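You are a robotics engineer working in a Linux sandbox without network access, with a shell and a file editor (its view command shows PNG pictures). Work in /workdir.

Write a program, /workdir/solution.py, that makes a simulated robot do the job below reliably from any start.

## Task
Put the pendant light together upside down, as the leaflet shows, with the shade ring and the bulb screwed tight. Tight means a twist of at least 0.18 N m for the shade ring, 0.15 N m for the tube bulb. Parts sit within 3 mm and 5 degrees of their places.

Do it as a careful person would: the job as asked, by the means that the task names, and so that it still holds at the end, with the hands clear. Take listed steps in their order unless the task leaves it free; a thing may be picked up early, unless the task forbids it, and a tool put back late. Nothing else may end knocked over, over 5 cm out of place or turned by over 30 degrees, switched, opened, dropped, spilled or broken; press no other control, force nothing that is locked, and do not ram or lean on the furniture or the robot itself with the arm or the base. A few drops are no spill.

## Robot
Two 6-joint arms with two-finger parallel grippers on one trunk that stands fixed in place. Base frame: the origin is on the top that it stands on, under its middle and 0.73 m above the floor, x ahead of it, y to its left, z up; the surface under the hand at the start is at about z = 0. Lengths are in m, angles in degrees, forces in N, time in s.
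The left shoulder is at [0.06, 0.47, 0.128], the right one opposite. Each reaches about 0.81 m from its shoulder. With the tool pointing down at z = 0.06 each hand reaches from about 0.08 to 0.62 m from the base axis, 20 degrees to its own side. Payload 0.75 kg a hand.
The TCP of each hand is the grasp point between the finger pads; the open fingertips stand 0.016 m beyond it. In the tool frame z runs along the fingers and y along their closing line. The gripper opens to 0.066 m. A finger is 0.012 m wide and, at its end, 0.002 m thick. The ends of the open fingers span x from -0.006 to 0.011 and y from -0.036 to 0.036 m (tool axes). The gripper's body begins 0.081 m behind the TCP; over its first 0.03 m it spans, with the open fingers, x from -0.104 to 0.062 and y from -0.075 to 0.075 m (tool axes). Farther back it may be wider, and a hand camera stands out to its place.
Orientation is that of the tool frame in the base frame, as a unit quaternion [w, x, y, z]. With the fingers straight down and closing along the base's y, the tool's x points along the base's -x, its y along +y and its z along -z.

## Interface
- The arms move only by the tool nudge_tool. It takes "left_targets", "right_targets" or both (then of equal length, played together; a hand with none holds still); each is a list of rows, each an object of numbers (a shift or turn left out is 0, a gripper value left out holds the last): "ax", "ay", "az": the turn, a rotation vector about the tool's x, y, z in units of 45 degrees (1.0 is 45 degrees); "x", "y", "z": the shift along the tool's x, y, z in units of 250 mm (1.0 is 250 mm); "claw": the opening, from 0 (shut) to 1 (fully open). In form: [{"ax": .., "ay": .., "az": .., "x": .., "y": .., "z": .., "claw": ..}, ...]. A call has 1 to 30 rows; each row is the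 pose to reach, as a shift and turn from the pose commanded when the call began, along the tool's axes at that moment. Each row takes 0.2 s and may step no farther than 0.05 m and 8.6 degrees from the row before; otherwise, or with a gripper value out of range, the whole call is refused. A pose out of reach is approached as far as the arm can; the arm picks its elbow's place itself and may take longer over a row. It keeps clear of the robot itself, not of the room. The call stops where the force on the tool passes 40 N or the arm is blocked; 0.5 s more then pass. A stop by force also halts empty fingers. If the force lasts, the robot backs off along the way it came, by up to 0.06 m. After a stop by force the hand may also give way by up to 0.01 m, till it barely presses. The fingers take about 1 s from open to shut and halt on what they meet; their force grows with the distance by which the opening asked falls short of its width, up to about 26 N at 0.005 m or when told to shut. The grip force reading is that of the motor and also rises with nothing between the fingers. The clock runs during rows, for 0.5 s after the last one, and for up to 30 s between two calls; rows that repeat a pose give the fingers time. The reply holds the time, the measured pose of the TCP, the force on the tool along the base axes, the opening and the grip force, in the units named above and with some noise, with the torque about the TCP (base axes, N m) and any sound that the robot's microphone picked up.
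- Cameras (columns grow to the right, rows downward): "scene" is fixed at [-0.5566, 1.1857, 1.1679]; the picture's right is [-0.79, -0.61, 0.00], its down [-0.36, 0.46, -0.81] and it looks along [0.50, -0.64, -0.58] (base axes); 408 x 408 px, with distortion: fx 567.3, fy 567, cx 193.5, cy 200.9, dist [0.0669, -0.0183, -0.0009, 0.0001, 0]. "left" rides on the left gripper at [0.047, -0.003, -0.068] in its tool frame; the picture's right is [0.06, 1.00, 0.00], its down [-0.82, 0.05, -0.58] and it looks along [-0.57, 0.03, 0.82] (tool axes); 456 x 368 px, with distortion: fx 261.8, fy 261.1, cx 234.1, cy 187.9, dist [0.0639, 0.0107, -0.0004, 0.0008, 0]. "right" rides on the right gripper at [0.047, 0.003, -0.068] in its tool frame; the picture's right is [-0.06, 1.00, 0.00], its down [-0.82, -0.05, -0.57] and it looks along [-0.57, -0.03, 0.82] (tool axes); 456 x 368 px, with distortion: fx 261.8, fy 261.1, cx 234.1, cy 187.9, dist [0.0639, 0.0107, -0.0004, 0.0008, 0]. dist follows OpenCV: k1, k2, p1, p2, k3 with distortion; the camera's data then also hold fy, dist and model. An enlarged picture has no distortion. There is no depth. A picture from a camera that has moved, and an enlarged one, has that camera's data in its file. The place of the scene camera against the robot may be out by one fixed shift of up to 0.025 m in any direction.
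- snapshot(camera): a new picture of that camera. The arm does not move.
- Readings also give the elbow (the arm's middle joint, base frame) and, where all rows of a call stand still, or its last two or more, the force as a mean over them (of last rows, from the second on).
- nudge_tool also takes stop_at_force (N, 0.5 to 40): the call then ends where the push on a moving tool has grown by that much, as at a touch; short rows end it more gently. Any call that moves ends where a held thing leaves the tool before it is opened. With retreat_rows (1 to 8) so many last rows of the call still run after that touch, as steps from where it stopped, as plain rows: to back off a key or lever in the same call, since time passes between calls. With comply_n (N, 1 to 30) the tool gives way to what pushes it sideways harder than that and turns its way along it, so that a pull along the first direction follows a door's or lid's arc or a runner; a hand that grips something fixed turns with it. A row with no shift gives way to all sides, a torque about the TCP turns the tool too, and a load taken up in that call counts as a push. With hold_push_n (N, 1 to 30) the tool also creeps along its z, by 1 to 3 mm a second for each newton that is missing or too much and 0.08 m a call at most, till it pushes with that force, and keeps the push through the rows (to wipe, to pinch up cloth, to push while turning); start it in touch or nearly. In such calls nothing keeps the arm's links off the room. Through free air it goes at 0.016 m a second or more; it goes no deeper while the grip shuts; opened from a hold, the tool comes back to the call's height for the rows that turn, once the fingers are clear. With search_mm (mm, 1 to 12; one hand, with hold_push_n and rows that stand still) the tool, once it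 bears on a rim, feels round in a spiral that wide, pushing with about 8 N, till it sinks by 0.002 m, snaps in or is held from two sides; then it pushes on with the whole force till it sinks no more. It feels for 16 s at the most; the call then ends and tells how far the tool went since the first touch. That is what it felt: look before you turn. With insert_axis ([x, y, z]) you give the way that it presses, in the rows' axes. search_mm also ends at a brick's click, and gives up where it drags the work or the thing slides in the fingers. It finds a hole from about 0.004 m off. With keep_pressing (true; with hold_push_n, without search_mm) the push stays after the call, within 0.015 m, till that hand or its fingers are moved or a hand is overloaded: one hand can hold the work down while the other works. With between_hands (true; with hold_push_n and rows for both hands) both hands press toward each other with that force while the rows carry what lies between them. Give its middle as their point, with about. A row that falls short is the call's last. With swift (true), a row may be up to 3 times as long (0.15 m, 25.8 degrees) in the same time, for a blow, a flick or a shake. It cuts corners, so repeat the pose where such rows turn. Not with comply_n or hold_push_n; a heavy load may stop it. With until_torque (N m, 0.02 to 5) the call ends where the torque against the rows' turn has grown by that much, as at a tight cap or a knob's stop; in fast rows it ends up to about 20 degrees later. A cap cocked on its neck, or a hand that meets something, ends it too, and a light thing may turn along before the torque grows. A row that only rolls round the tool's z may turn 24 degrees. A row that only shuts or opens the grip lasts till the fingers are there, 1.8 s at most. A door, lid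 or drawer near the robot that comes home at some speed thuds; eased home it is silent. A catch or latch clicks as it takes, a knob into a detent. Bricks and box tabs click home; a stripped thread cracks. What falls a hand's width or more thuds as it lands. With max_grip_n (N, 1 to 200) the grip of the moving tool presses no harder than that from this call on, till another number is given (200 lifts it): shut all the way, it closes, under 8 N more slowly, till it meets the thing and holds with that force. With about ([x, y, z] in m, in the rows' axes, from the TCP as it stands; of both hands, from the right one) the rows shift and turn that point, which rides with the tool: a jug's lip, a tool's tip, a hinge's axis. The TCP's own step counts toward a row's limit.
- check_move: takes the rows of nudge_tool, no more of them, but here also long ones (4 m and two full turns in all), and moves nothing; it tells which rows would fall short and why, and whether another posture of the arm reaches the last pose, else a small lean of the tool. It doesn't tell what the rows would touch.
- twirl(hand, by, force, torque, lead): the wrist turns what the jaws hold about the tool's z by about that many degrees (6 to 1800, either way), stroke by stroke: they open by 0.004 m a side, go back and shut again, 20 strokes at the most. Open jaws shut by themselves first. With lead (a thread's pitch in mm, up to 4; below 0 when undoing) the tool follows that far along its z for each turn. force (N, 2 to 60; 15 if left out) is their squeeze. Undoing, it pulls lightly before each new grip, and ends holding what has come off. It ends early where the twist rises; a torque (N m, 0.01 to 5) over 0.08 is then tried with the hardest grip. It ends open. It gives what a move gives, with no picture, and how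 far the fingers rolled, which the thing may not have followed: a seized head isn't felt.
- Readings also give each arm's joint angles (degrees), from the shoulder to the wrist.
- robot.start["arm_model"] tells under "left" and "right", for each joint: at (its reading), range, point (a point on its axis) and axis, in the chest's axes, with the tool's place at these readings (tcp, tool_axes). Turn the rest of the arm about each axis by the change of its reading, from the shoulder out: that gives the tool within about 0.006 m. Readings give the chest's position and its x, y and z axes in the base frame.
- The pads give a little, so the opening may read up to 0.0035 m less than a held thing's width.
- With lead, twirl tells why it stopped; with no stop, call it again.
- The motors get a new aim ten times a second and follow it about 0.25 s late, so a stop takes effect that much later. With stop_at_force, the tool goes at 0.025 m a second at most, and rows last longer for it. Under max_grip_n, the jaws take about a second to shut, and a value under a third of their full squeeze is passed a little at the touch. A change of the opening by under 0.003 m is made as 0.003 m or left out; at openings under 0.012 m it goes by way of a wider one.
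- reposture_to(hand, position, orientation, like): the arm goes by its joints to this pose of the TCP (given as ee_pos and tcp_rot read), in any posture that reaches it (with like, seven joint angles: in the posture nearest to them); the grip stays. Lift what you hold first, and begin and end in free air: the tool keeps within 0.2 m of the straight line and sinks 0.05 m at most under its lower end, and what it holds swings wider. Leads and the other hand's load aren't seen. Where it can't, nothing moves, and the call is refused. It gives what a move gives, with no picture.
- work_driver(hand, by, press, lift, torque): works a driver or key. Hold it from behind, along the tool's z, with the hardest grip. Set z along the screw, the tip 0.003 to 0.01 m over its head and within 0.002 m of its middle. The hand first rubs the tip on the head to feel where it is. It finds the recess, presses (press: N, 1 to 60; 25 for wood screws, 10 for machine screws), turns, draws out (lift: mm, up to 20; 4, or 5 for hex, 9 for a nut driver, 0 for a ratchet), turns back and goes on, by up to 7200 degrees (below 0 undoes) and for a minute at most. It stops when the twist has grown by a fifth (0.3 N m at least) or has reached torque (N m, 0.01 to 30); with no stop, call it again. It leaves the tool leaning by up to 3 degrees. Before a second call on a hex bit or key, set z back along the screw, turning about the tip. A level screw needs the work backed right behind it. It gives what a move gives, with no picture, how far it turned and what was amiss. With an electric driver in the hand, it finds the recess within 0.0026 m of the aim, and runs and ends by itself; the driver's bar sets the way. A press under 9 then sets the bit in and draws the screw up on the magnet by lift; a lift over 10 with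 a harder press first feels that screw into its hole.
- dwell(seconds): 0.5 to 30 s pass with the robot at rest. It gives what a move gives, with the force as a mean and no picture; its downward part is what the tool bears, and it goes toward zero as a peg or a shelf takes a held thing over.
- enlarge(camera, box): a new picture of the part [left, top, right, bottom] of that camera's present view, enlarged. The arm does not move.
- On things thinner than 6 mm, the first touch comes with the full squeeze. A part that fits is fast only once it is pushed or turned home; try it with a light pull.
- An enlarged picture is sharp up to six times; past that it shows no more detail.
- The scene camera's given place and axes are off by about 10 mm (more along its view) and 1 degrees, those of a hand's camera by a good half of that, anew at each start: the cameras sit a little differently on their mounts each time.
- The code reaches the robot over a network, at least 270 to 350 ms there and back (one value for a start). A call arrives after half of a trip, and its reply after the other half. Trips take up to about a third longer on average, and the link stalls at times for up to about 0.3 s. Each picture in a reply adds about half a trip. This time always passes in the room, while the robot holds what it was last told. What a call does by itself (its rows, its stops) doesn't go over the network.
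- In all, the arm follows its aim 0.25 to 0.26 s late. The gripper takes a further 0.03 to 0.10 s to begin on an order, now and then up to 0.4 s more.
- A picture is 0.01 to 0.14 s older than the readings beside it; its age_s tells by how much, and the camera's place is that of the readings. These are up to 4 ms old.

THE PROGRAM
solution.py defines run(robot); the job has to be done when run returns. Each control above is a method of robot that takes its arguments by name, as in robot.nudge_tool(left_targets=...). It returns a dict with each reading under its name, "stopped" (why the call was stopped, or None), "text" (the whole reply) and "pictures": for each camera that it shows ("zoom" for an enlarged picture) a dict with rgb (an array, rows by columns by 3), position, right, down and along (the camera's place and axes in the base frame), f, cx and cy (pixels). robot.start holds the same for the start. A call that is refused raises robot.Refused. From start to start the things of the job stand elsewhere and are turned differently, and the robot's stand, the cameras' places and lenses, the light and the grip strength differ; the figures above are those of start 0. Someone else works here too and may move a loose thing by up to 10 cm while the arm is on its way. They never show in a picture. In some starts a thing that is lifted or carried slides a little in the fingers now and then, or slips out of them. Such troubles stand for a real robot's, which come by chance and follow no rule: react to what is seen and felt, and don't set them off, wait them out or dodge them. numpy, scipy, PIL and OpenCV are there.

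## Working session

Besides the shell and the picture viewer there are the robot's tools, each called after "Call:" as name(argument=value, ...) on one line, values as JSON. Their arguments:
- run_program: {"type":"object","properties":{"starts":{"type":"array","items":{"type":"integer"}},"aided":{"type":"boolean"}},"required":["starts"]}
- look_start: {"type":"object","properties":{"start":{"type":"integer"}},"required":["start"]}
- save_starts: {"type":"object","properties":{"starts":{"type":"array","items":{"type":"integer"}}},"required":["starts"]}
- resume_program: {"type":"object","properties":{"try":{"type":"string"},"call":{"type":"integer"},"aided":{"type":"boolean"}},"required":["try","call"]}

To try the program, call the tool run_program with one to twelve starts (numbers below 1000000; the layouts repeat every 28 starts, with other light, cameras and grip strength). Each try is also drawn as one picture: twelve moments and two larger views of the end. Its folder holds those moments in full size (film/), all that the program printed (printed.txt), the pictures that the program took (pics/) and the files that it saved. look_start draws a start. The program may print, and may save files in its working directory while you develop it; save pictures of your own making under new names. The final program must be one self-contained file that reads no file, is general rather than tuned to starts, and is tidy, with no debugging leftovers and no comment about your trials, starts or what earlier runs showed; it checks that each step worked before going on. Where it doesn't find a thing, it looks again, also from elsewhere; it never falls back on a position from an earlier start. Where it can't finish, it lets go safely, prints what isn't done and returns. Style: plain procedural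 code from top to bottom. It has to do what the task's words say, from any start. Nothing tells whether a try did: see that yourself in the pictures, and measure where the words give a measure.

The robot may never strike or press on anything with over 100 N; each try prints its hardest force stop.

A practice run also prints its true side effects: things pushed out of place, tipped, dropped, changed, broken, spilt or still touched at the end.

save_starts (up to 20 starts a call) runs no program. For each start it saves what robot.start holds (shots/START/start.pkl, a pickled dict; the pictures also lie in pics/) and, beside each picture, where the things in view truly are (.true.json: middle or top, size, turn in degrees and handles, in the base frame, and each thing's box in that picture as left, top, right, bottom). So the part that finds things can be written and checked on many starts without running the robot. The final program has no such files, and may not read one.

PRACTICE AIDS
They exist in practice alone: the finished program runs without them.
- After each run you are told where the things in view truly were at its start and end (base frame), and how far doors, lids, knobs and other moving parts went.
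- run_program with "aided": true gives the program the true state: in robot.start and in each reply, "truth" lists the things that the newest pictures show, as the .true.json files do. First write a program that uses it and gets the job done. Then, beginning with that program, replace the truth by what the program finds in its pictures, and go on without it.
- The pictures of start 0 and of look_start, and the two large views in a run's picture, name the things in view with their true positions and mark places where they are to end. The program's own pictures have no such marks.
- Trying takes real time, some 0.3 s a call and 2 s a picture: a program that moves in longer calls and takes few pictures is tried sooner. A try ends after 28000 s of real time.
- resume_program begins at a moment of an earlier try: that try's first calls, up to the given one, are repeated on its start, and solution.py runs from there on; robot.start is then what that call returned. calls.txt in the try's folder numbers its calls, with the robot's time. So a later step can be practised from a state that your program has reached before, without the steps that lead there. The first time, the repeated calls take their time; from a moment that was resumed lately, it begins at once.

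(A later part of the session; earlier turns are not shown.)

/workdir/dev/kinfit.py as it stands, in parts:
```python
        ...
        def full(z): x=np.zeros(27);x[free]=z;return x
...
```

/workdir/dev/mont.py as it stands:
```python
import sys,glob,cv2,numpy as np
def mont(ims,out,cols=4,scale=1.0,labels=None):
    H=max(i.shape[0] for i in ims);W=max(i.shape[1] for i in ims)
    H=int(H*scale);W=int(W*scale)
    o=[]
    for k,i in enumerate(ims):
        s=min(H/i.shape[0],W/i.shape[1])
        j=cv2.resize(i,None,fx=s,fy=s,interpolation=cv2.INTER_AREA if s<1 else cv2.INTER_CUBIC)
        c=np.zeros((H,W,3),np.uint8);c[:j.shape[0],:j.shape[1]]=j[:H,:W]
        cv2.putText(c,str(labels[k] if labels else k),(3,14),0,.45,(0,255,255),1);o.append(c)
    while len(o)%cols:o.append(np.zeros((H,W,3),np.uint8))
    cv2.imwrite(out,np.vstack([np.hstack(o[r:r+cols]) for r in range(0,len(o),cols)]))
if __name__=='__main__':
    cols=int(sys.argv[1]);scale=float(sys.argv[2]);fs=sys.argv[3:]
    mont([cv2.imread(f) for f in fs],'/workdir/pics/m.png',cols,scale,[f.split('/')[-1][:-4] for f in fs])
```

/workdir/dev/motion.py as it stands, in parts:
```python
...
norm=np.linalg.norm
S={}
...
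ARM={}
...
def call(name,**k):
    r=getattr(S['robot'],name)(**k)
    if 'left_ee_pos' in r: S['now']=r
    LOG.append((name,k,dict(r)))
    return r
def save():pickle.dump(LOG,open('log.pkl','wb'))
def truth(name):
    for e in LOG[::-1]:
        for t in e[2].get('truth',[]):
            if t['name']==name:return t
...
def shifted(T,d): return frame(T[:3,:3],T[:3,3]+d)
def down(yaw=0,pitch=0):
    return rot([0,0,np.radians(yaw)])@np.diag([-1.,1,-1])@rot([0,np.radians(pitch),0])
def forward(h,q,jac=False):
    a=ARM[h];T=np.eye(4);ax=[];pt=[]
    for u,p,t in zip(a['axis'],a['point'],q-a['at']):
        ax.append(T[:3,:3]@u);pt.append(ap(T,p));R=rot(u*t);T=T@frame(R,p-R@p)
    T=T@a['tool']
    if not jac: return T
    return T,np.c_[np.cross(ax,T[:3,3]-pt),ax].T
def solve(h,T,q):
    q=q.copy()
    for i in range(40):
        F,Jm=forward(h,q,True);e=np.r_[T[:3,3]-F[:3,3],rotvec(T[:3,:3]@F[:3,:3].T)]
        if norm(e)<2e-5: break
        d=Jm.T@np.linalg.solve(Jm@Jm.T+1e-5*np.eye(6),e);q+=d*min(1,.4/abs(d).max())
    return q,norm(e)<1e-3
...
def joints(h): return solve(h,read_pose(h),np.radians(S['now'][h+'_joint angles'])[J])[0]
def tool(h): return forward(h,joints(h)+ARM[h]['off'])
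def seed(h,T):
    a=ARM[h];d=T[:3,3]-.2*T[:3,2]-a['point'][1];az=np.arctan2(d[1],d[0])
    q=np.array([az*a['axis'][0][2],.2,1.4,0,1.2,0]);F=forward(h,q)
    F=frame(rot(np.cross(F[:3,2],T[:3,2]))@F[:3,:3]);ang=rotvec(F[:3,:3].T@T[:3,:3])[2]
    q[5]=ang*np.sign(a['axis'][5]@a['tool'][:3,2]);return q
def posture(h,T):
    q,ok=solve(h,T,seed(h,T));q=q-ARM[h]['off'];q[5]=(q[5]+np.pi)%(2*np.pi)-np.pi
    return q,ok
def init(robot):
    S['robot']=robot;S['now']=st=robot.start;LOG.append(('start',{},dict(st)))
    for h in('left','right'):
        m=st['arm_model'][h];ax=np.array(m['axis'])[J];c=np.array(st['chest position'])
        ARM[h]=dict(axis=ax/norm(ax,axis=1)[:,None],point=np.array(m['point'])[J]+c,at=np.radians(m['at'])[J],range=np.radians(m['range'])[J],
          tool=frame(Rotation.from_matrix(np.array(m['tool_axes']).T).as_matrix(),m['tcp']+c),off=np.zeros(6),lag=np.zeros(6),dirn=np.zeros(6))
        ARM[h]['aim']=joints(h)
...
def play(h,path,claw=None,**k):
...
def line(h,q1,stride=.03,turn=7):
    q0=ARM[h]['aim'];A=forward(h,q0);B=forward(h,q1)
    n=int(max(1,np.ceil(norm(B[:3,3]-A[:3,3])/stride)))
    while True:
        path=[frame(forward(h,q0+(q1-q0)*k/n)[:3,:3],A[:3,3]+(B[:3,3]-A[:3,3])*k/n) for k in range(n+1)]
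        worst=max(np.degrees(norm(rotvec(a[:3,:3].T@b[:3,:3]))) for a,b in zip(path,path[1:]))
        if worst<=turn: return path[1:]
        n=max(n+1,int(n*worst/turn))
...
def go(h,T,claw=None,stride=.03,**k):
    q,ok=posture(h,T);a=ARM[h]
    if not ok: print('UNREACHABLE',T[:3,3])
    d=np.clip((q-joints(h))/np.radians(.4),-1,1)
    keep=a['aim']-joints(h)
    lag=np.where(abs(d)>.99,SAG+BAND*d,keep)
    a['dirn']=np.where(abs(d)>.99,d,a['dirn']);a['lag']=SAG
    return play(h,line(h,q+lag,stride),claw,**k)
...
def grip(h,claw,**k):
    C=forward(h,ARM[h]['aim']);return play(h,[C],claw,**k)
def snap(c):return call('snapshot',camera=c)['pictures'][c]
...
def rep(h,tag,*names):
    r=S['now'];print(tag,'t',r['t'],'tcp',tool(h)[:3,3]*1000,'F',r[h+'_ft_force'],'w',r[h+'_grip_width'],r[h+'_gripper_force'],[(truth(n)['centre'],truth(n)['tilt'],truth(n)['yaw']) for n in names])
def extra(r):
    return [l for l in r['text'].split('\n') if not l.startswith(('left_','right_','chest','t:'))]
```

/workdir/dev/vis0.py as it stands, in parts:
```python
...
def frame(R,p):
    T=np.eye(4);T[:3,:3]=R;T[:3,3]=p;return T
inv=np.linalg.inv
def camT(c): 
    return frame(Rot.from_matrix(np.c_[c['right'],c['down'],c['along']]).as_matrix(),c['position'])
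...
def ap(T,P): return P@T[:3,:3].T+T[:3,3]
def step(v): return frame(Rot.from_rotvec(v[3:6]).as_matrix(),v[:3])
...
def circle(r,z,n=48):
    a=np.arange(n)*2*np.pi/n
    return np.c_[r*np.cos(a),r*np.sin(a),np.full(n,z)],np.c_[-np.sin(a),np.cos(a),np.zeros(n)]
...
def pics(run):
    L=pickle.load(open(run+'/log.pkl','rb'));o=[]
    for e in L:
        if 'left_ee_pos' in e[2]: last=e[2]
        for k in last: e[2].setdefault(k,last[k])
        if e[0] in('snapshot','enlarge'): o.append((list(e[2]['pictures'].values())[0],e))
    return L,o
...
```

View /workdir/pics/m.png

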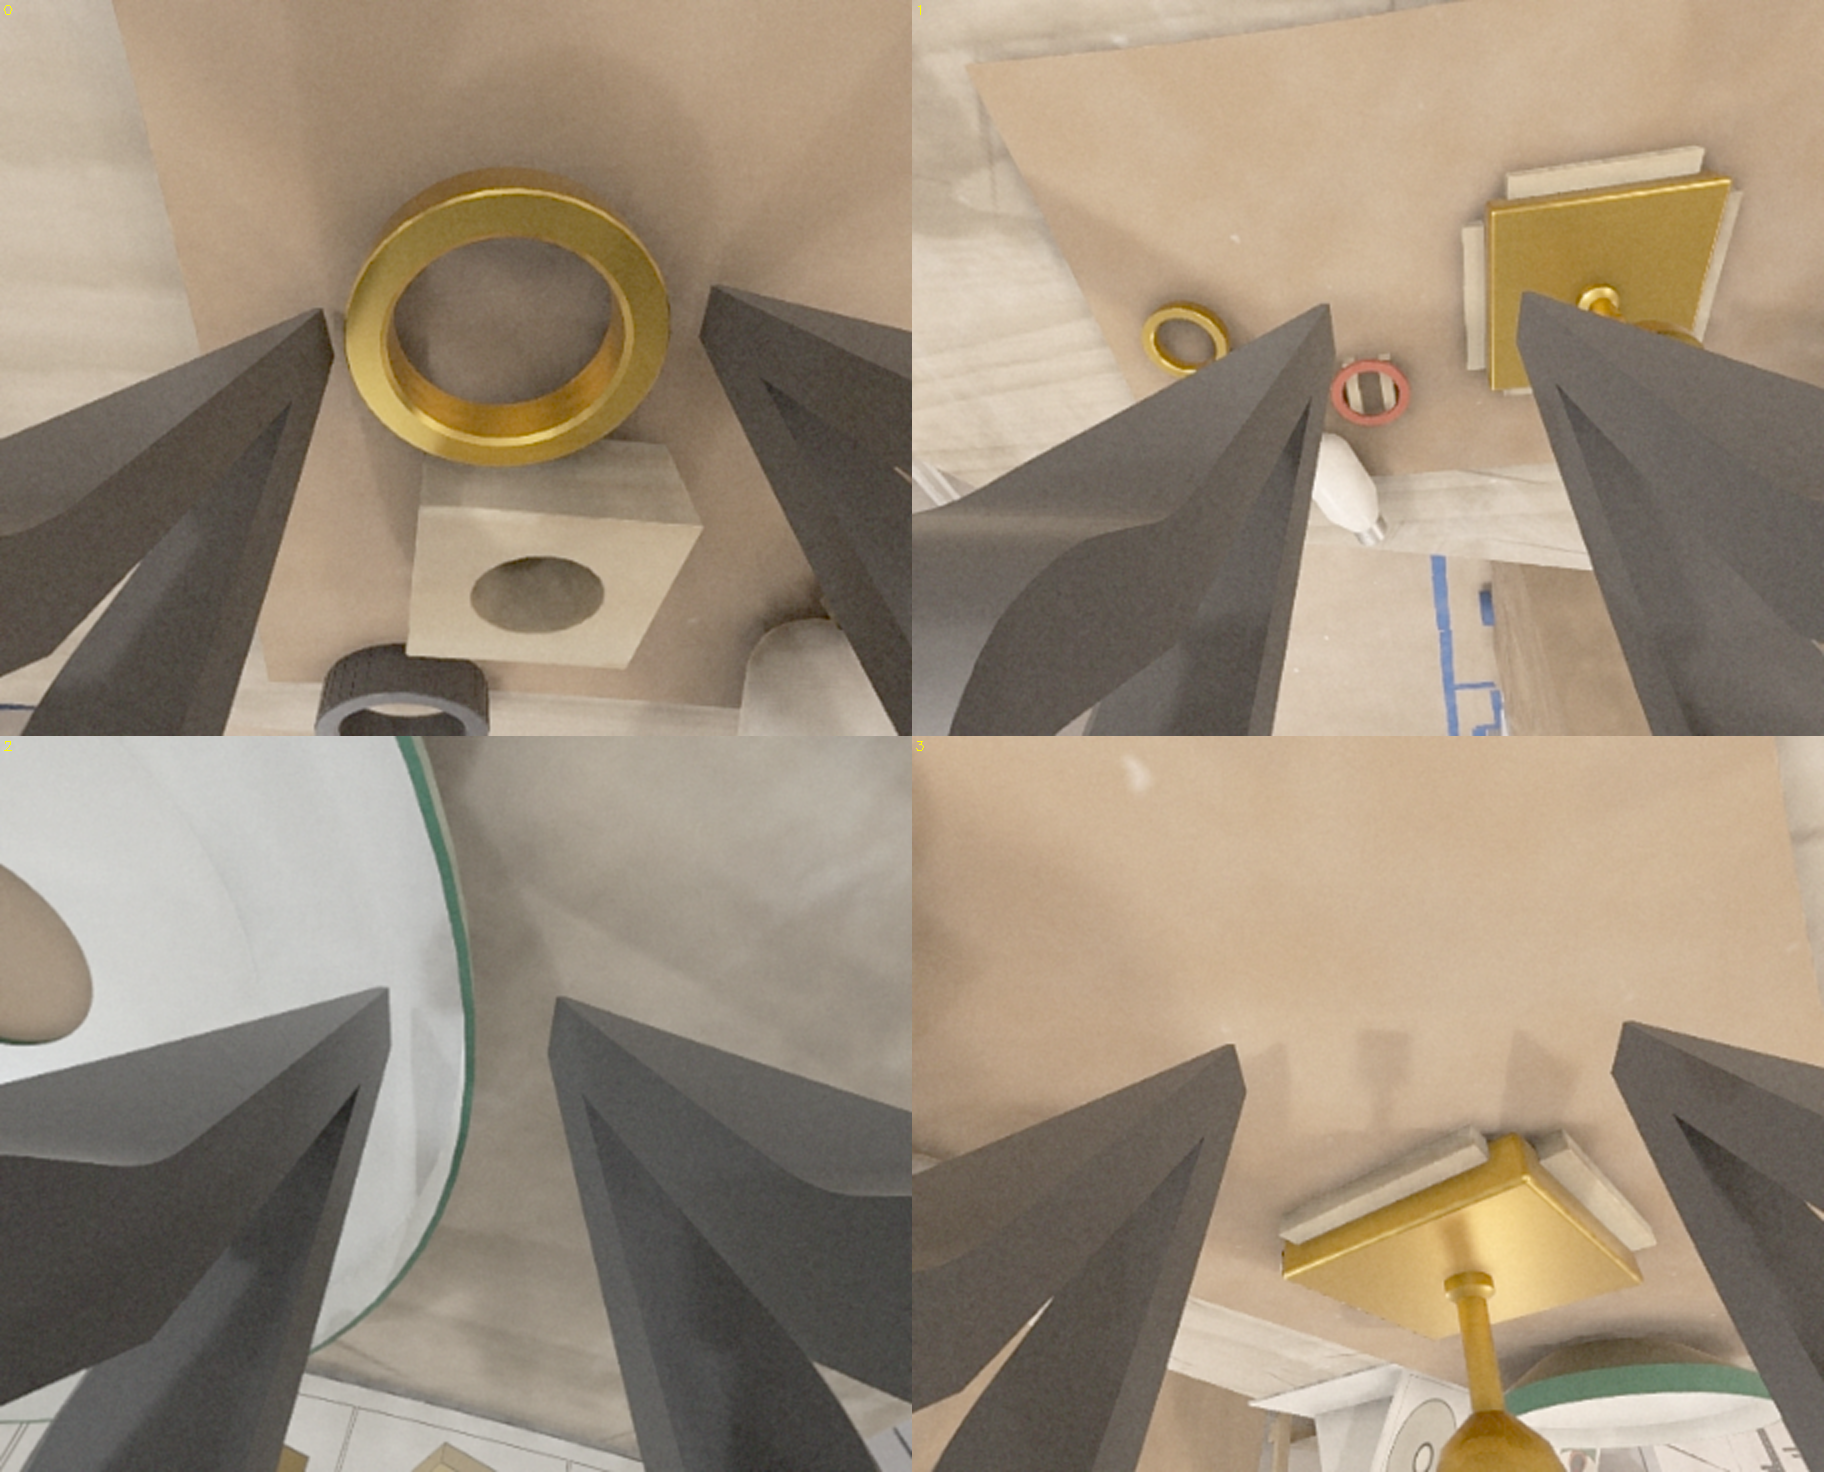

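```bash
cd /workdir/dev; cat > fing.py <<'E'
from vis0 import *
np.set_printoptions(precision=2,suppress=True,linewidth=200)
def undist(c,u):
    K=np.array([[c['f'],0,c['cx']],[0,c['fy'],c['cy']],[0,0,1]]);return cv2.undistortPoints(np.array(u,float)[:,None],K,np.array(c['dist']))[:,0]
def lines(c):
    g=cv2.GaussianBlur(c['rgb'][...,0].astype(np.float32),(0,0),.7);m=(g<85).astype(np.uint8);m=cv2.morphologyEx(m,cv2.MORPH_OPEN,np.ones((3,3)))
    n,lab=cv2.connectedComponents(m);out=[]
    for sx,seed in((-1,(20,260)),(1,(445,250))):
        ys,xs=np.nonzero(lab==lab[seed[1],seed[0]]);k=np.argmin(ys+sx*xs*.9);A=np.array([xs[k],ys[k]],float)
        B=A+[-sx*3,24];segs=[(A,A+[sx*45,19]),(A,B),(B,B+[sx*19,55])];Ls=[]
        for a,b in segs:
            for rng in(8,3):
                t=(b-a)/np.linalg.norm(b-a);nn=np.array([-t[1],t[0]]);P=a+np.linspace(.15,.85,20)[:,None]*(b-a);s=np.arange(-rng,rng+.1,.25)
                X=P[:,None]+s[None,:,None]*nn;v=map_coordinates(g,[X[...,1],X[...,0]],order=1);gr=abs(v[:,4:]-v[:,:-4])**4
                Q=P+((gr*s[2:-2]).sum(1)/gr.sum(1))[:,None]*nn;vx,vy,x0,y0=cv2.fitLine(Q.astype(np.float32),cv2.DIST_HUBER,0,.01,.01).ravel()
                d=np.array([vx,vy]);p=np.array([x0,y0]);a,b=p+d*((a-p)@d),p+d*((b-p)@d)
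            e=np.c_[undist(c,[a,b]),[1,1]];l=np.cross(*e);Ls.append(l/np.linalg.norm(l))
        out.append(Ls)
    return out
for run in('005_start0','005_start2'):
    L,P=pics('/workdir/runs/'+run)
    for h in('right','left'):
        Q=[(p,e) for p,e in P if e[1]['camera']==h]
        Q=[Q[i] for i in(1,12,16,17,18,20)];obs=[]
        for c,e in Q:
            try: obs.append((e[2][h+'_grip_width'],lines(c)))
            except Exception as ex: print(ex)
        r=e[2];w,x,y,z=r[h+'_tcp_rot'];X=inv(frame(Rot.from_quat([x,y,z,w]).as_matrix(),r[h+'_ee_pos']))@camT(c)
        def res(p):
            Xc=inv(step(np.r_[0,p[0],0,p[1],0,p[2]])@X);R=[]
            for w,ls in obs:
                for sx,Ls in zip((-1,1),ls):
                    A=np.array([p[3],sx*w/2,p[4]]);B=np.array([p[5],sx*w/2,p[6]]);U=A+[p[7]*.02,sx*p[8]*.02,-.02];D=B+[p[9]*.02,0,-.02]
                    for l,pp in zip(Ls,((A,U),(A,B),(B,D))):
                        q=ap(Xc,np.array(pp));R+=list(q@l/q[:,2]*262)
            return np.r_[R,(p[7]-.2)*.1]
        s=least_squares(res,[0,0,0,.005,.016,-.005,.016,.2,.3,-.2],loss='cauchy',f_scale=.5);p=s.x
        print(run,h,[o[0] for o in obs],'dy',p[:1]*1000,'rx rz',np.degrees(p[1:3]),'A',p[3:5]*1000,'B',p[5:7]*1000,p[7:],np.median(abs(s.fun)).round(2))
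E
python3 fing.py
```

```text
/workdir/dev/fing.py:15: RuntimeWarning: invalid value encountered in divide
  Q=P+((gr*s[2:-2]).sum(1)/gr.sum(1))[:,None]*nn;vx,vy,x0,y0=cv2.fitLine(Q.astype(np.float32),cv2.DIST_HUBER,0,.01,.01).ravel()
/workdir/dev/fing.py:17: RuntimeWarning: invalid value encountered in divide
  e=np.c_[undist(c,[a,b]),[1,1]];l=np.cross(*e);Ls.append(l/np.linalg.norm(l))
Traceback (most recent call last):
  File "/workdir/dev/fing.py", line 37, in <module>
    s=least_squares(res,[0,0,0,.005,.016,-.005,.016,.2,.3,-.2],loss='cauchy',f_scale=.5);p=s.x
ValueError: Residuals are not finite in the initial point.
```

```bash
cd /workdir/dev; sed -i 's/try: obs.append((e\[2\]\[h+._grip_width.\],lines(c)))/try:\n                ls=lines(c)\n                if np.isfinite(ls).all(): obs.append((e[2][h+"_grip_width"],ls))/; s/gr=abs(v\[:,4:\]-v\[:,:-4\])\*\*4/gr=abs(v[:,4:]-v[:,:-4])**4+1e-9/' fing.py; python3 fing.py 2>&1 | tail
```

```text
005_start0 right [0.0659, 0.0659, 0.0531, 0.033, 0.0131, 0.0659] dy [-8.19] rx rz [0.58 0.31] A [ 6.58 13.15] B [-4.13 13.15] [ 0.18  0.48 -0.15] 0.23
005_start0 left [0.0659, 0.0659, 0.0531, 0.033, 0.0131, 0.0659] dy [0.73] rx rz [-0.12  0.14] A [16.51  9.12] B [6.03 9.09] [ 0.21  0.45 -0.18] 0.22
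005_start2 right [0.066, 0.066, 0.053, 0.033, 0.013, 0.066] dy [0.57] rx rz [-0.54 -0.17] A [11.41  8.77] B [0.77 8.93] [ 0.17  0.49 -0.15] 0.4
005_start2 left [0.066, 0.066, 0.053, 0.033, 0.013, 0.0655] dy [0.18] rx rz [-0.79  0.16] A [12.8 17.3] B [ 2.17 17.56] [ 0.19  0.47 -0.17] 9.27
```

```bash
cd /workdir; python3 - <<'E'
import pickle
L=pickle.load(open('runs/010_start0/log.pkl','rb'))
for i,e in enumerate(L):
    if e[2]['stopped']:
        print(i,e[1]);print([l for l in e[2]['text'].split('\n') if not l.startswith(('left','chest'))])
E
ls runs/010_start0/film
```

```text
14 {'right_targets': [{'x': -0.002927463236689687, 'y': -0.0016268942795631958, 'z': -0.11194556470908362, 'ax': 5.1287547719111045e-05, 'ay': -0.005495604595059228, 'az': 0.001559705628012789}, {'x': -0.005854926473379596, 'y': -0.0032537885591268356, 'z': -0.22389112941816725, 'ax': -6.997230963923817e-06, 'ay': -0.010926215170204506, 'az': 0.0034781514666339564}, {'x': -0.008782389710069283, 'y': -0.004880682838690031, 'z': -0.3358366941272509, 'ax': -0.00021209267691460313, 'ay': -0.016269741896529907, 'az': 0.005747205870391897}, {'x': -0.011709852946758859, 'y': -0.006507577118253449, 'z': -0.4477822588363345, 'ax': -0.0006007705489575793, 'ay': -0.02150431727872437, 'az': 0.008353680724284343}, {'x': -0.014637316183448768, 'y': -0.008134471397817089, 'z': -0.5597278235454182, 'ax': -0.0012088406843953814, 'ay': -0.02660859002908108, 'az': 0.011279363454471879}, {'x': -0.017564779420138565, 'y': -0.009761365677380285, 'z': -0.6716733882545018, 'ax': -0.0020706582163380364, 'ay': -0.03156201890600419, 'az': 0.014501113339695748}]}
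['t: 18.4', 'right_ee_pos: [0.2749, -0.2657, 0.1367]', 'right_tcp_rot: [0.014, -0.125, 0.992, -0.008]', 'right_ft_force: [-0.2, 0.6, -4.0]', 'right_ft_torque: [0.03, 0.0, 0.04]', 'right_grip_width: 0.0208', 'right_gripper_force: 0.1', 'right_joint angles: [44.7, -9.4, 0.0, 118.3, -1.8, 70.3, 30.9]', 'right_elbow: [0.067, -0.4631, 0.4341]', "right joints allow a turn about the tool's z of: [140.0, -200.0]", 'stopped in row 5 (right hand): the held thing left the tool; the commanded pose is now the measured one']
00_0s.png
01_5s.png
02_16s.png
03_22s.png
04_27s.png
05_38s.png
06_44s.png
07_61s.png
08_68s.png
09_74s.png
10_87s.png
11_87s.png
```

```bash
cd /workdir; cat >> dev/motion.py <<'E'
def trim(h,err,tol=.0008,n=4,verbose=False):
    for i in range(n):
        e=err()
        if verbose:print('   trim',e*1000)
        if norm(e[:2])<tol and abs(e[2])<.002:return
        play(h,[shifted(forward(h,ARM[h]['aim']),e)])
def reach(h,T,**k):
    go(h,T,**k);a=ARM[h];q,ok=posture(h,T)
    play(h,line(h,a['aim']+q-joints(h)))
    trim(h,lambda:T[:3,3]-tool(h)[:3,3])
def setup0(robot):
    init(robot)
    ARM['right']['off']=np.radians([-0.69,-0.37,0.26,1.85,0.16,3.09]);ARM['left']['off']=np.radians([1.47,-0.3,0.11,-2.71,-1.45,-2.58])
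    return np.array(truth('pendant body')['centre'])
def cen(n): return np.array(truth(n)['centre'])
def take(h,n,R,z,x=.003,force=200):
    c=cen(n)-R[:,0]*x
    reach(h,frame(R,[c[0],c[1],.08]),claw=1);reach(h,frame(R,[c[0],c[1],z]),stride=.015)
    grip(h,0,max_grip_n=force);rep(h,'grip',n)
    go(h,frame(R,[c[0],c[1],z+.02]),stride=.006);rep(h,'up',n)
    r=go(h,frame(R,[c[0],c[1],.2]),stride=.02);rep(h,'up',n)
    assert not r['stopped']
def over(h,n,R,P):
    d=tool(h)[:3,:3].T@(cen(n)-tool(h)[:3,3]);T=frame(R,P-R@d)
    go(h,frame(R,[*T[:2,3],max(T[2,3],tool(h)[2,3])]));reach(h,T,stride=.015);trim(h,lambda:P-cen(n),tol=.0005);rep(h,'over',n)
def lower(h,n,dz,k,show=True):
    for i in range(k):
        play(h,[shifted(forward(h,ARM[h]['aim']),[0,0,-dz])])
        if show:rep(h,' low',n)
def press(h,n,rows=5,**k):
    r=call('nudge_tool',**{h+'_targets':[{}]*rows},**k);ARM[h]['aim']=joints(h)+ARM[h]['lag'];rep(h,'press',n);print(extra(r)[1:]);return r
def free(h,n,claw=1,z=.2):
    grip(h,claw);rep(h,'open',n);T=tool(h);T[2,3]=z;go(h,T,stride=.015);rep(h,'left',n)
E
cat > dev/exp6.py <<'E'
def run(robot):
    b=setup0(robot)
    try:
        go('left',frame(down(-30),[0.25,0.37,0.24]))
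        h='right';n='brass collar'
        take(h,n,down(10),.030);over(h,n,down(60),np.r_[b[:2],.158]);snap(h)
        lower(h,n,.004,12);snap(h)
        free(h,n);snap(h)
        go(h,frame(down(40),[.2,-.33,.24]))
        h='left';n='enamel shade';c=cen(n);u=np.array([.06,.47,0])-b;u[2]=0;u/=norm(u)
        R=down(np.degrees(np.arctan2(u[1],u[0]))-90);p=c+u*.094-R[:,0]*.003
        reach(h,frame(R,[p[0],p[1],.1]),claw=.4);reach(h,frame(R,[p[0],p[1],.058]),stride=.015)
        r=grip(h,0,max_grip_n=200);rep(h,'grip',n)
        go(h,frame(R,[p[0],p[1],.09]),stride=.01);go(h,frame(R,[p[0],p[1],.22]),stride=.02);rep(h,'up',n)
        over(h,n,R,np.r_[b[:2],.175]);snap(h)
        lower(h,n,.004,10);snap(h)
        free(h,n,.4,.24)
    finally: save()
E
cat dev/motion.py dev/exp6.py > solution.py
```

```text
(no output)
```

Call:
run_program(starts=[0], aided=true)

```text
start 0: the program ran to its end; ended at 93 s after 74 calls; force stops 0; side effects: none; picture: runs/011_start0/film.png
truly, at the start (base frame, m): brass collar middle [0.272, -0.264, 0.018], turned 95.0 degrees; enamel shade middle [0.287, 0.24, 0.034], turned 14.0 degrees; fibre washer middle [0.325, -0.15, 0.022], turned -90.0 degrees; shade ring middle [0.414, -0.275, 0.019], turned 67.0 degrees; tube bulb middle [0.408, -0.18, 0.034], turned 105.0 degrees; pendant body middle [0.265, -0.01, 0.077], turned -90.0 degrees; light kit board middle [0.265, -0.01, 0.017], turned -90.0 degrees; leaflet middle [0.518, 0.37, 0.133], turned -90.0 degrees
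truly, at the end (base frame, m): brass collar middle [0.266, -0.011, 0.118], turned 150.0 degrees; enamel shade middle [0.241, 0.047, 0.094], turned -94.0 degrees; fibre washer middle [0.324, -0.15, 0.022], turned -90.0 degrees; shade ring middle [0.414, -0.275, 0.019], turned 67.0 degrees; tube bulb middle [0.4, -0.153, 0.033], turned 108.0 degrees; pendant body middle [0.265, -0.01, 0.077], turned -90.0 degrees; light kit board middle [0.265, -0.01, 0.017], turned -90.0 degrees; leaflet middle [0.518, 0.37, 0.133], turned -90.0 degrees
.1 tcp [269.8   -2.12 151.39] F [0.8, 3.8, 10.4] w 0.0506 22.8 [([0.267, -0.007, 0.141], 26, 138.0)]
 low t 38.1 tcp [269.9   -2.13 151.29] F [-0.6, 0.9, 14.3] w 0.0506 23.6 [([0.267, -0.007, 0.141], 26, 138.0)]
 low t 39.1 tcp [269.9   -1.93 151.08] F [-1.4, -0.6, 15.0] w 0.0506 23.4 [([0.267, -0.007, 0.141], 27, 138.0)]
 low t 40.2 tcp [270.11  -1.74 150.88] F [-1.6, -2.0, 17.2] w 0.0506 23.1 [([0.267, -0.007, 0.141], 28, 138.0)]
 low t 41.2 tcp [270.42  -1.44 150.37] F [-0.9, -2.2, 19.2] w 0.0506 22.9 [([0.268, -0.006, 0.141], 29, 138.0)]
 low t 42.2 tcp [270.53  -1.05 149.86] F [-1.3, -1.6, 21.3] w 0.0506 23.2 [([0.268, -0.006, 0.141], 30, 138.0)]
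open t 44.0 tcp [270.56  -1.11 129.2 ] F [0.9, 1.4, 2.7] w 0.0656 0.1 [([0.268, -0.006, 0.14], 32, 138.0)]
left t 46.0 tcp [269.84  -1.3  205.04] F [-4.0, -7.3, -3.2] w 0.0656 0.0 [([0.268, -0.006, 0.14], 32, 138.0)]
grip t 61.6 tcp [253.57 326.76  58.62] F [-1.5, 2.1, -1.2] w 0.0026 25.8 [([0.286, 0.242, 0.034], 0, 14.0)]
up t 65.8 tcp [251.4  331.45 222.  ] F [-0.6, -1.1, -3.8] w 0.0026 26.2 [([0.285, 0.247, 0.197], 1, 14.0)]
over t 79.0 tcp [231.    75.37 199.94] F [3.3, -8.3, 1.0] w 0.0026 25.9 [([0.266, -0.01, 0.174], 0, 14.0)]
 low t 80.5 tcp [231.02  76.28 199.24] F [2.7, -5.8, 3.4] w 0.0026 26.2 [([0.266, -0.009, 0.174], 0, 14.0)]
 low t 81.5 tcp [230.84  76.79 197.55] F [1.1, -3.4, 4.5] w 0.0026 25.9 [([0.265, -0.009, 0.174], 1, 13.0)]
 low t 82.5 tcp [230.25  77.5  195.95] F [1.0, -2.7, 5.4] w 0.0026 26.5 [([0.265, -0.009, 0.174], 2, 13.0)]
 low t 83.5 tcp [229.97  77.91 193.03] F [0.3, -1.1, 7.3] w 0.0029 25.8 [([0.264, -0.009, 0.174], 4, 13.0)]
 low t 84.5 tcp [229.47  78.21 190.62] F [-1.0, 1.8, 7.1] w 0.0032 26.2 [([0.263, -0.009, 0.174], 5, 13.0)]
 low t 85.6 tcp [229.08  78.41 187.01] F [-1.2, 1.2, 8.0] w 0.0035 25.6 [([0.262, -0.009, 0.174], 8, 12.0)]
 low t 86.6 tcp [229.53  76.68 183.96] F [-1.5, -0.1, 5.8] w 0.0035 25.6 [([0.262, -0.011, 0.172], 8, 12.0)]
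 low t 87.6 tcp [228.82  76.58 180.56] F [-1.9, 0.4, 6.7] w 0.0038 26.2 [([0.261, -0.011, 0.172], 10, 12.0)]
 low t 88.7 tcp [229.51  76.25 177.29] F [0.7, 0.4, 6.8] w 0.0038 25.9 [([0.262, -0.012, 0.167], 10, 12.0)]
 low t 89.7 tcp [229.12  76.85 174.49] F [-1.8, 1.5, 8.3] w 0.0042 25.7 [([0.262, -0.011, 0.168], 12, 12.0)]
open t 91.4 tcp [229.02  77.23 168.78] F [-0.1, -0.7, 2.0] w 0.0262 0.1 [([0.233, 0.006, 0.136], 67, -34.0)]
left t 93.2 tcp [229.64  77.46 237.88] F [-1.9, 3.6, -3.1] w 0.0262 0.1 [([0.241, 0.047, 0.094], 66, -94.0)]
```

```bash
cd /workdir; d=$(ls -d runs/* | tail -1); head -n 22 $d/printed.txt; tail -3 $d/calls.txt; python3 dev/mont.py 5 0.85 $(ls $d/pics/*.png | tail -n +4)
```

```text
grip t 14.7 tcp [ 277.49 -264.     29.26] F [-3.1, -3.5, 0.0] w 0.0518 25.4 [([0.272, -0.265, 0.018], 0, 95.0)]
up t 16.9 tcp [ 278.11 -262.55   55.77] F [0.3, -0.8, -3.0] w 0.0518 25.8 [([0.273, -0.263, 0.044], 2, 94.0)]
up t 19.3 tcp [ 274.11 -264.27  204.16] F [0.1, -0.8, -2.9] w 0.0518 26.5 [([0.27, -0.265, 0.193], 2, 94.0)]
over t 29.3 tcp [269.97  -2.95 174.48] F [0.1, 3.4, 2.0] w 0.0518 26.0 [([0.267, -0.008, 0.162], 2, 145.0)]
 low t 30.8 tcp [270.28  -2.25 171.59] F [0.8, 2.8, 2.7] w 0.0518 26.4 [([0.268, -0.007, 0.16], 2, 145.0)]
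 low t 31.8 tcp [270.28  -2.14 166.9 ] F [0.8, 2.4, 1.9] w 0.0518 25.5 [([0.268, -0.007, 0.155], 2, 145.0)]
 low t 32.9 tcp [270.09  -2.24 161.88] F [1.3, 2.0, 1.0] w 0.0518 26.3 [([0.268, -0.007, 0.15], 2, 145.0)]
 low t 33.9 tcp [270.89  -1.83 159.69] F [1.2, 2.5, 4.8] w 0.0515 25.3 [([0.268, -0.007, 0.148], 2, 144.0)]
 low t 35.0 tcp [270.    -1.72 155.5 ] F [0.6, 3.7, 2.8] w 0.0515 24.7 [([0.268, -0.007, 0.144], 14, 141.0)]
 low t 36.0 tcp [269.6   -2.01 152.11] F [1.9, 4.3, 6.9] w 0.0509 23.9 [([0.267, -0.007, 0.141], 24, 139.0)]
 low t 37.1 tcp [269.8   -2.12 151.39] F [0.8, 3.8, 10.4] w 0.0506 22.8 [([0.267, -0.007, 0.141], 26, 138.0)]
 low t 38.1 tcp [269.9   -2.13 151.29] F [-0.6, 0.9, 14.3] w 0.0506 23.6 [([0.267, -0.007, 0.141], 26, 138.0)]
 low t 39.1 tcp [269.9   -1.93 151.08] F [-1.4, -0.6, 15.0] w 0.0506 23.4 [([0.267, -0.007, 0.141], 27, 138.0)]
 low t 40.2 tcp [270.11  -1.74 150.88] F [-1.6, -2.0, 17.2] w 0.0506 23.1 [([0.267, -0.007, 0.141], 28, 138.0)]
 low t 41.2 tcp [270.42  -1.44 150.37] F [-0.9, -2.2, 19.2] w 0.0506 22.9 [([0.268, -0.006, 0.141], 29, 138.0)]
 low t 42.2 tcp [270.53  -1.05 149.86] F [-1.3, -1.6, 21.3] w 0.0506 23.2 [([0.268, -0.006, 0.141], 30, 138.0)]
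open t 44.0 tcp [270.56  -1.11 129.2 ] F [0.9, 1.4, 2.7] w 0.0656 0.1 [([0.268, -0.006, 0.14], 32, 138.0)]
left t 46.0 tcp [269.84  -1.3  205.04] F [-4.0, -7.3, -3.2] w 0.0656 0.0 [([0.268, -0.006, 0.14], 32, 138.0)]
grip t 61.6 tcp [253.57 326.76  58.62] F [-1.5, 2.1, -1.2] w 0.0026 25.8 [([0.286, 0.242, 0.034], 0, 14.0)]
up t 65.8 tcp [251.4  331.45 222.  ] F [-0.6, -1.1, -3.8] w 0.0026 26.2 [([0.285, 0.247, 0.197], 1, 14.0)]
over t 79.0 tcp [231.    75.37 199.94] F [3.3, -8.3, 1.0] w 0.0026 25.9 [([0.266, -0.01, 0.174], 0, 14.0)]
 low t 80.5 tcp [231.02  76.28 199.24] F [2.7, -5.8, 3.4] w 0.0026 26.2 [([0.266, -0.009, 0.174], 0, 14.0)]
72 90.0 s snapshot
73 91.4 s nudge_tool
74 93.2 s nudge_tool
```

View /workdir/pics/m.png

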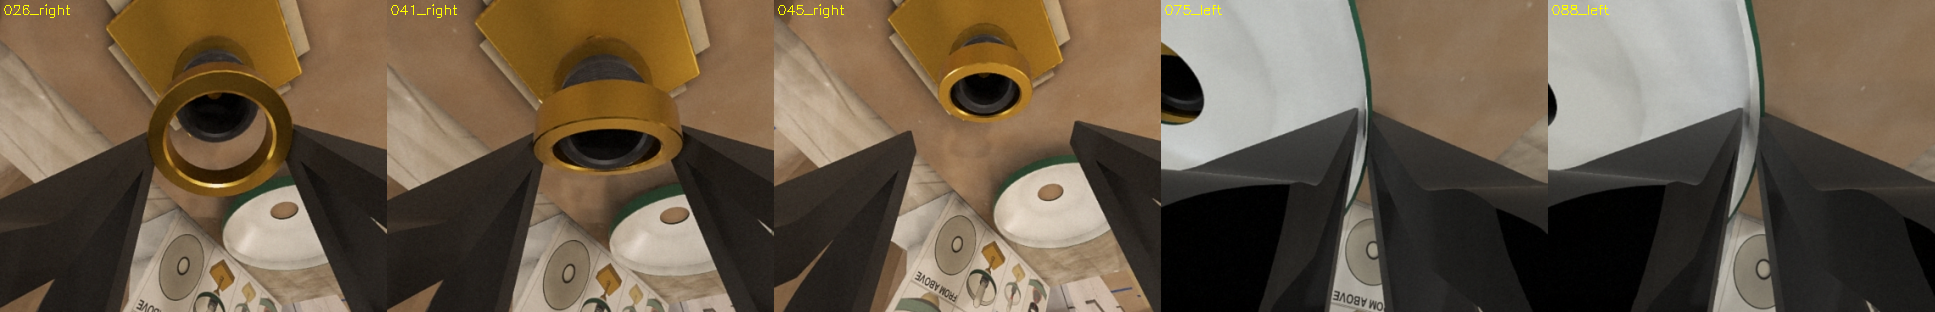

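```bash
cd /workdir; cat > dev/exp7.py <<'E'
def run(robot):
    b=setup0(robot);out=[]
    try:
        go('left',frame(down(-30),[0.25,0.37,0.24]))
        h='right';a=ARM[h]
        T=frame(down(60),[b[0],b[1],.175]);x,y,z,w=Rotation.from_matrix(T[:3,:3]).as_quat()
        call('reposture_to',hand=h,position=list(T[:3,3]),orientation=[w,x,y,z]);a['aim']=solve(h,T,joints(h))[0]
        for j,st in((0,.12),(1,.2),(2,.15),(3,.12),(4,.12)):
            for k in [1]*9+[-1]*14+[1]*5:
                q=a['aim'].copy();q[j]+=np.radians(st*k);play(h,[forward(h,q)]);a['aim']=q
                out.append((j,np.degrees(q),np.degrees(joints(h)),S['now'][h+'_ft_force']))
    finally: pickle.dump(out,open('out.pkl','wb'))
E
cat dev/motion.py dev/exp7.py > solution.py
```

```text
(no output)
```

Call:
run_program(starts=[0], aided=true)

```text
start 0: the program ran to its end; ended at 151 s after 142 calls; force stops 0; side effects: none; picture: runs/012_start0/film.png
truly, at the start (base frame, m): brass collar middle [0.272, -0.264, 0.018], turned 95.0 degrees; enamel shade middle [0.287, 0.24, 0.034], turned 14.0 degrees; fibre washer middle [0.325, -0.15, 0.022], turned -90.0 degrees; shade ring middle [0.414, -0.275, 0.019], turned 67.0 degrees; tube bulb middle [0.408, -0.18, 0.034], turned 105.0 degrees; pendant body middle [0.265, -0.01, 0.077], turned -90.0 degrees; light kit board middle [0.265, -0.01, 0.017], turned -90.0 degrees; leaflet middle [0.518, 0.37, 0.133], turned -90.0 degrees
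truly, at the end (base frame, m): brass collar middle [0.272, -0.264, 0.018], turned 95.0 degrees; enamel shade middle [0.287, 0.24, 0.034], turned 14.0 degrees; fibre washer middle [0.325, -0.15, 0.022], turned -90.0 degrees; tube bulb middle [0.408, -0.18, 0.034], turned 105.0 degrees; pendant body middle [0.265, -0.01, 0.077], turned -90.0 degrees; light kit board middle [0.265, -0.01, 0.017], turned -90.0 degrees; leaflet middle [0.518, 0.37, 0.133], turned -90.0 degrees; panel kit board middle [0.115, -0.01, -0.222], turned -90.0 degrees
```

```bash
cd /workdir; python3 -c "import matplotlib" ; python3 - <<'E'
import pickle,numpy as np,cv2
o=pickle.load(open('runs/012_start0/out.pkl','rb'))
c=np.array([e[1] for e in o]);m=np.array([e[2] for e in o])
im=np.full((5*200,1500,3),255,np.uint8)
for j in range(5):
    mid=np.median(m[:,j])
    for g in(-1,-.5,0,.5,1): cv2.line(im,(0,int(j*200+100-g*50)),(1500,int(j*200+100-g*50)),(225,225,225))
    for s,col in((c,(255,0,0)),(m,(0,0,255))):
        P=np.c_[np.arange(len(c))*10.5+10,j*200+100-(s[:,j]-mid)*50].astype(np.int32);cv2.polylines(im,[P],False,col,1,cv2.LINE_AA)
        for p in P: cv2.circle(im,tuple(map(int,p)),2,col,-1)
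cv2.imwrite('pics/m.png',im)
E
```

```text
Traceback (most recent call last):
  File "<string>", line 1, in <module>
    import matplotlib
ModuleNotFoundError: No module named 'matplotlib'
```

View /workdir/pics/m.png

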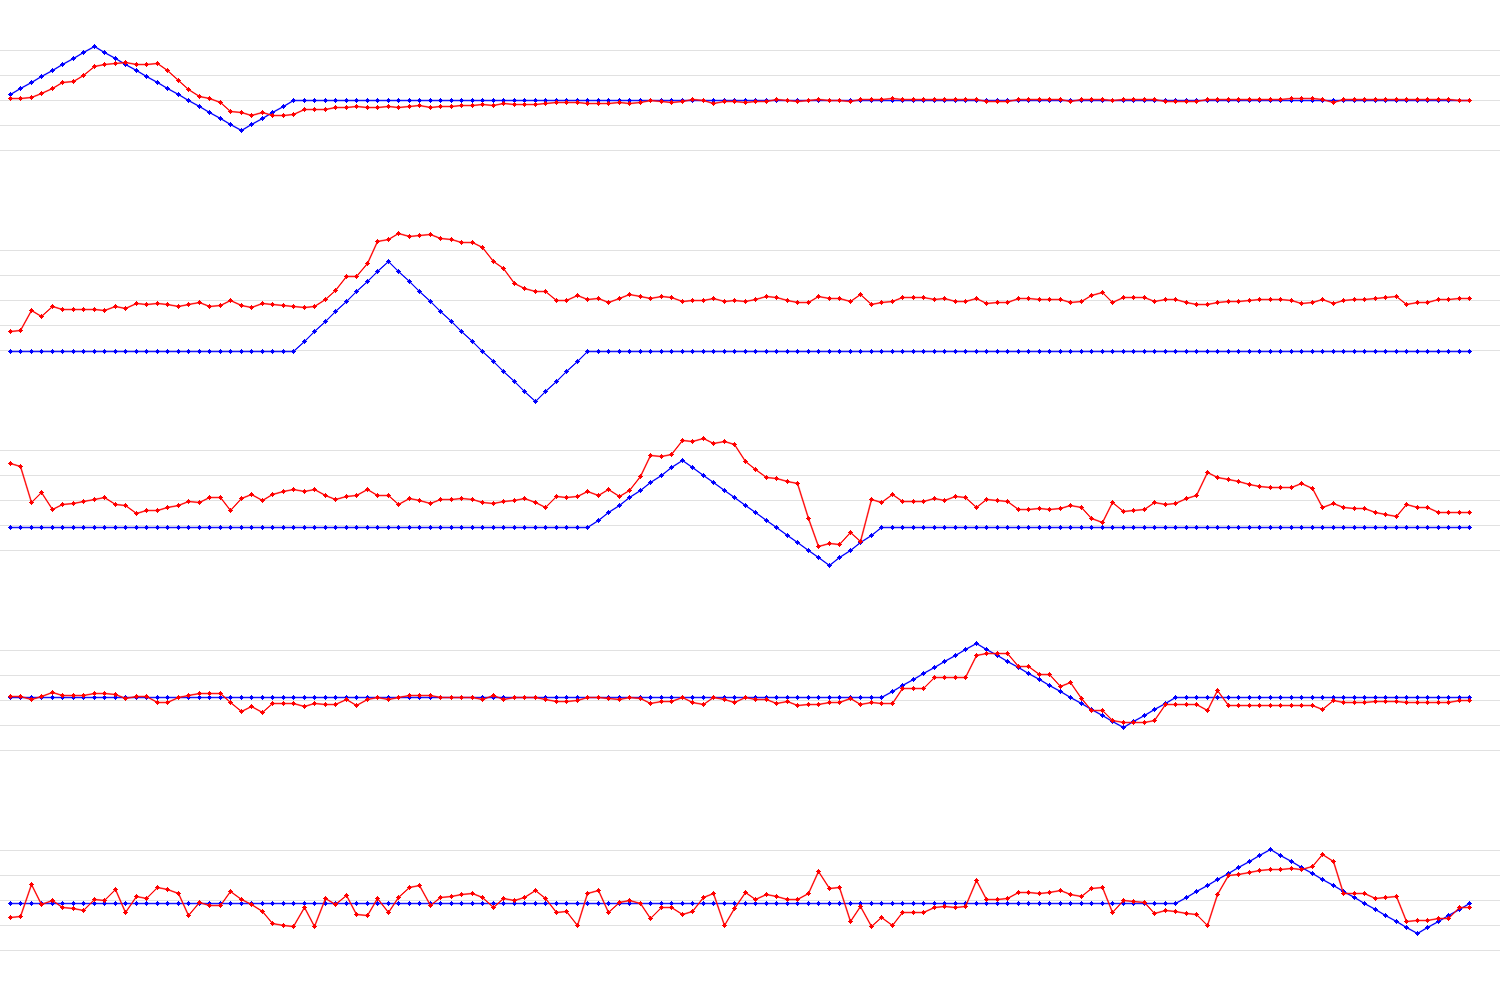

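```bash
cd /workdir; python3 - <<'E'
import pickle,numpy as np,sys
sys.path.insert(0,'dev')
from motion import *
class Rb: start=pickle.load(open('shots/0/start.pkl','rb'))
init(Rb)
o=pickle.load(open('runs/012_start0/out.pkl','rb'))
def cyl(q):
    T=forward('right',np.radians(q));d=T[:3,3]-[.06,-.47,0];return np.array([np.hypot(*d[:2])*1000,np.arctan2(d[1],d[0])*504,d[2]*1000])
c=np.array([cyl(e[1]) for e in o]);m=np.array([cyl(e[2]) for e in o])
np.set_printoptions(precision=1,linewidth=250)
for j in (0,1,3,4):
    s=slice(j*28,j*28+28)
    print('joint',j)
    for k,nm in enumerate(('rad','tan','z')):
        if np.ptp(c[s,k])>.5: print(nm,'c',c[s,k]-c[0,k])
        print(nm,'m',m[s,k]-c[0,k])
E
```

```text
joint 0
rad m [-2.8 -2.8 -2.3 -1.7 -0.7 -0.6 -0.6 -0.6 -1.5 -1.5 -1.8 -0.2 -0.7 -0.8 -1.5 -1.5 -1.5 -0.2 -0.9 -1.2 -1.1 -1.2 -1.5 -1.5 -0.5 -0.1 -0.1 -0.2]
tan c [ 0.   1.1  2.1  3.2  4.2  5.3  6.3  7.4  8.4  7.4  6.3  5.3  4.2  3.2  2.1  1.1  0.  -1.1 -2.1 -3.2 -4.2 -5.3 -6.3 -5.3 -4.2 -3.2 -2.1 -1.1]
tan m [-0.6 -0.5 -0.5  0.3  1.5  2.3  2.5  3.5  5.3  5.7  5.7  5.6  5.5  5.5  5.3  4.   2.6  1.1  0.1 -0.4 -1.  -3.2 -4.  -4.1 -4.1 -4.1 -4.  -3.8]
z m [-10.2 -10.1  -9.9  -9.9  -9.9  -9.9 -10.  -10.2 -10.4 -10.4 -10.4 -10.  -10.  -10.1 -10.3 -10.4 -10.3 -11.1 -11.2 -11.2 -11.3 -10.9 -11.2 -11.2 -11.3 -11.8 -12.  -12. ]
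joint 1
rad c [ 0.2  0.3  0.5  0.6  0.7  0.9  1.   1.1  1.2  1.1  1.   0.9  0.7  0.6  0.5  0.3  0.2 -0.  -0.2 -0.3 -0.5 -0.7 -0.9 -0.7 -0.5 -0.3 -0.2 -0. ]
rad m [-1.4 -0.2 -1.6 -0.9 -1.6 -0.3 -0.5 -1.1 -0.  -0.5 -1.6 -1.6  0.  -0.9 -1.  -1.2 -1.2 -0.7 -0.2 -1.  -1.  -1.5 -1.7 -0.8 -0.6 -0.6  0.3 -2.3]
tan m [-3.1 -3.  -3.  -2.7 -2.4 -2.5 -2.4 -2.1 -2.2 -2.2 -1.9 -1.8 -2.  -2.  -2.  -1.9 -1.9 -1.7 -1.7 -1.6 -1.7 -1.7 -1.7 -1.6 -1.7 -1.7 -1.5 -1.5]
z c [ -1.8  -3.5  -5.3  -7.   -8.8 -10.6 -12.3 -14.1 -15.8 -14.1 -12.3 -10.6  -8.8  -7.   -5.3  -3.5  -1.8   0.    1.8   3.5   5.3   7.    8.8   7.    5.3   3.5   1.8   0. ]
z m [-11.6 -12.  -12.5 -13.8 -16.4 -16.7 -19.5 -22.8 -23.1 -23.2 -23.2 -23.1 -23.2 -22.8 -22.6 -22.3 -22.2 -20.9 -18.4 -17.3 -14.8 -14.1 -13.2 -12.7 -12.3 -12.2 -13.1 -12.9]
joint 3
rad m [ 0.1 -0.3 -0.3 -0.3 -0.8 -0.7 -1.  -1.  -2.1 -1.4 -1.3 -1.3 -1.2 -1.2 -1.2 -1.2 -1.3 -1.3 -1.1 -0.8 -0.6 -0.3 -0.5 -0.5 -0.5 -0.2 -0.3 -0.3]
tan c [-0.6 -0.2  0.2  0.6  1.   1.5  1.9  2.3  2.7  2.3  1.9  1.5  1.   0.6  0.2 -0.2 -0.6 -1.1 -1.5 -1.9 -2.3 -2.7 -3.1 -2.7 -2.3 -1.9 -1.5 -1.1]
tan m [-1.1 -0.2 -0.2 -0.2  0.6  0.6  0.6  0.6  2.1  1.9  2.   2.   1.4  1.4  0.8  0.8 -0.  -0.1 -0.9 -1.7 -1.7 -2.5 -2.5 -2.5 -2.5 -2.5 -1.7 -1.7]
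z m [-12.2 -12.2 -12.2 -12.2 -12.2 -12.2 -12.1 -12.  -11.4 -11.4 -11.5 -11.4 -11.3 -11.3 -11.2 -11.1 -11.1 -11.  -11.  -10.8 -10.9 -11.3 -11.3 -11.4 -11.5 -11.5 -11.6 -11.7]
joint 4
rad c [-0.4 -0.8 -1.3 -1.7 -2.1 -2.5 -2.9 -3.3 -3.8 -3.3 -2.9 -2.5 -2.1 -1.7 -1.3 -0.8 -0.4 -0.   0.4  0.8  1.3  1.7  2.1  1.7  1.3  0.8  0.4 -0. ]
rad m [-0.5 -0.6 -1.4 -3.1 -4.4 -4.4 -4.3 -4.2 -4.2 -4.2 -4.3 -4.5 -4.4 -4.  -3.8 -1.3 -1.2 -1.2 -0.5 -0.4 -0.4  0.5  0.6  0.6  0.8  0.8  0.   0. ]
tan m [-1.7 -1.7 -1.7 -0.4 -1.4 -1.4 -1.3 -1.4 -1.4 -1.4 -1.2 -1.2 -1.3 -1.5 -1.4 -1.2 -1.1 -1.1 -1.1 -1.  -1.  -1.2 -1.1 -1.1 -1.1 -1.1 -1.1 -1.1]
z m [-11.7 -11.7 -14.  -13.8 -13.7 -13.5 -13.4 -13.3 -13.2 -13.2 -13.  -12.9 -12.7 -11.1 -10.9 -11.  -11.1 -11.1 -10.9 -10.9 -10.9 -10.8 -10.8 -10.8 -10.8 -10.8 -11.  -11. ]
```

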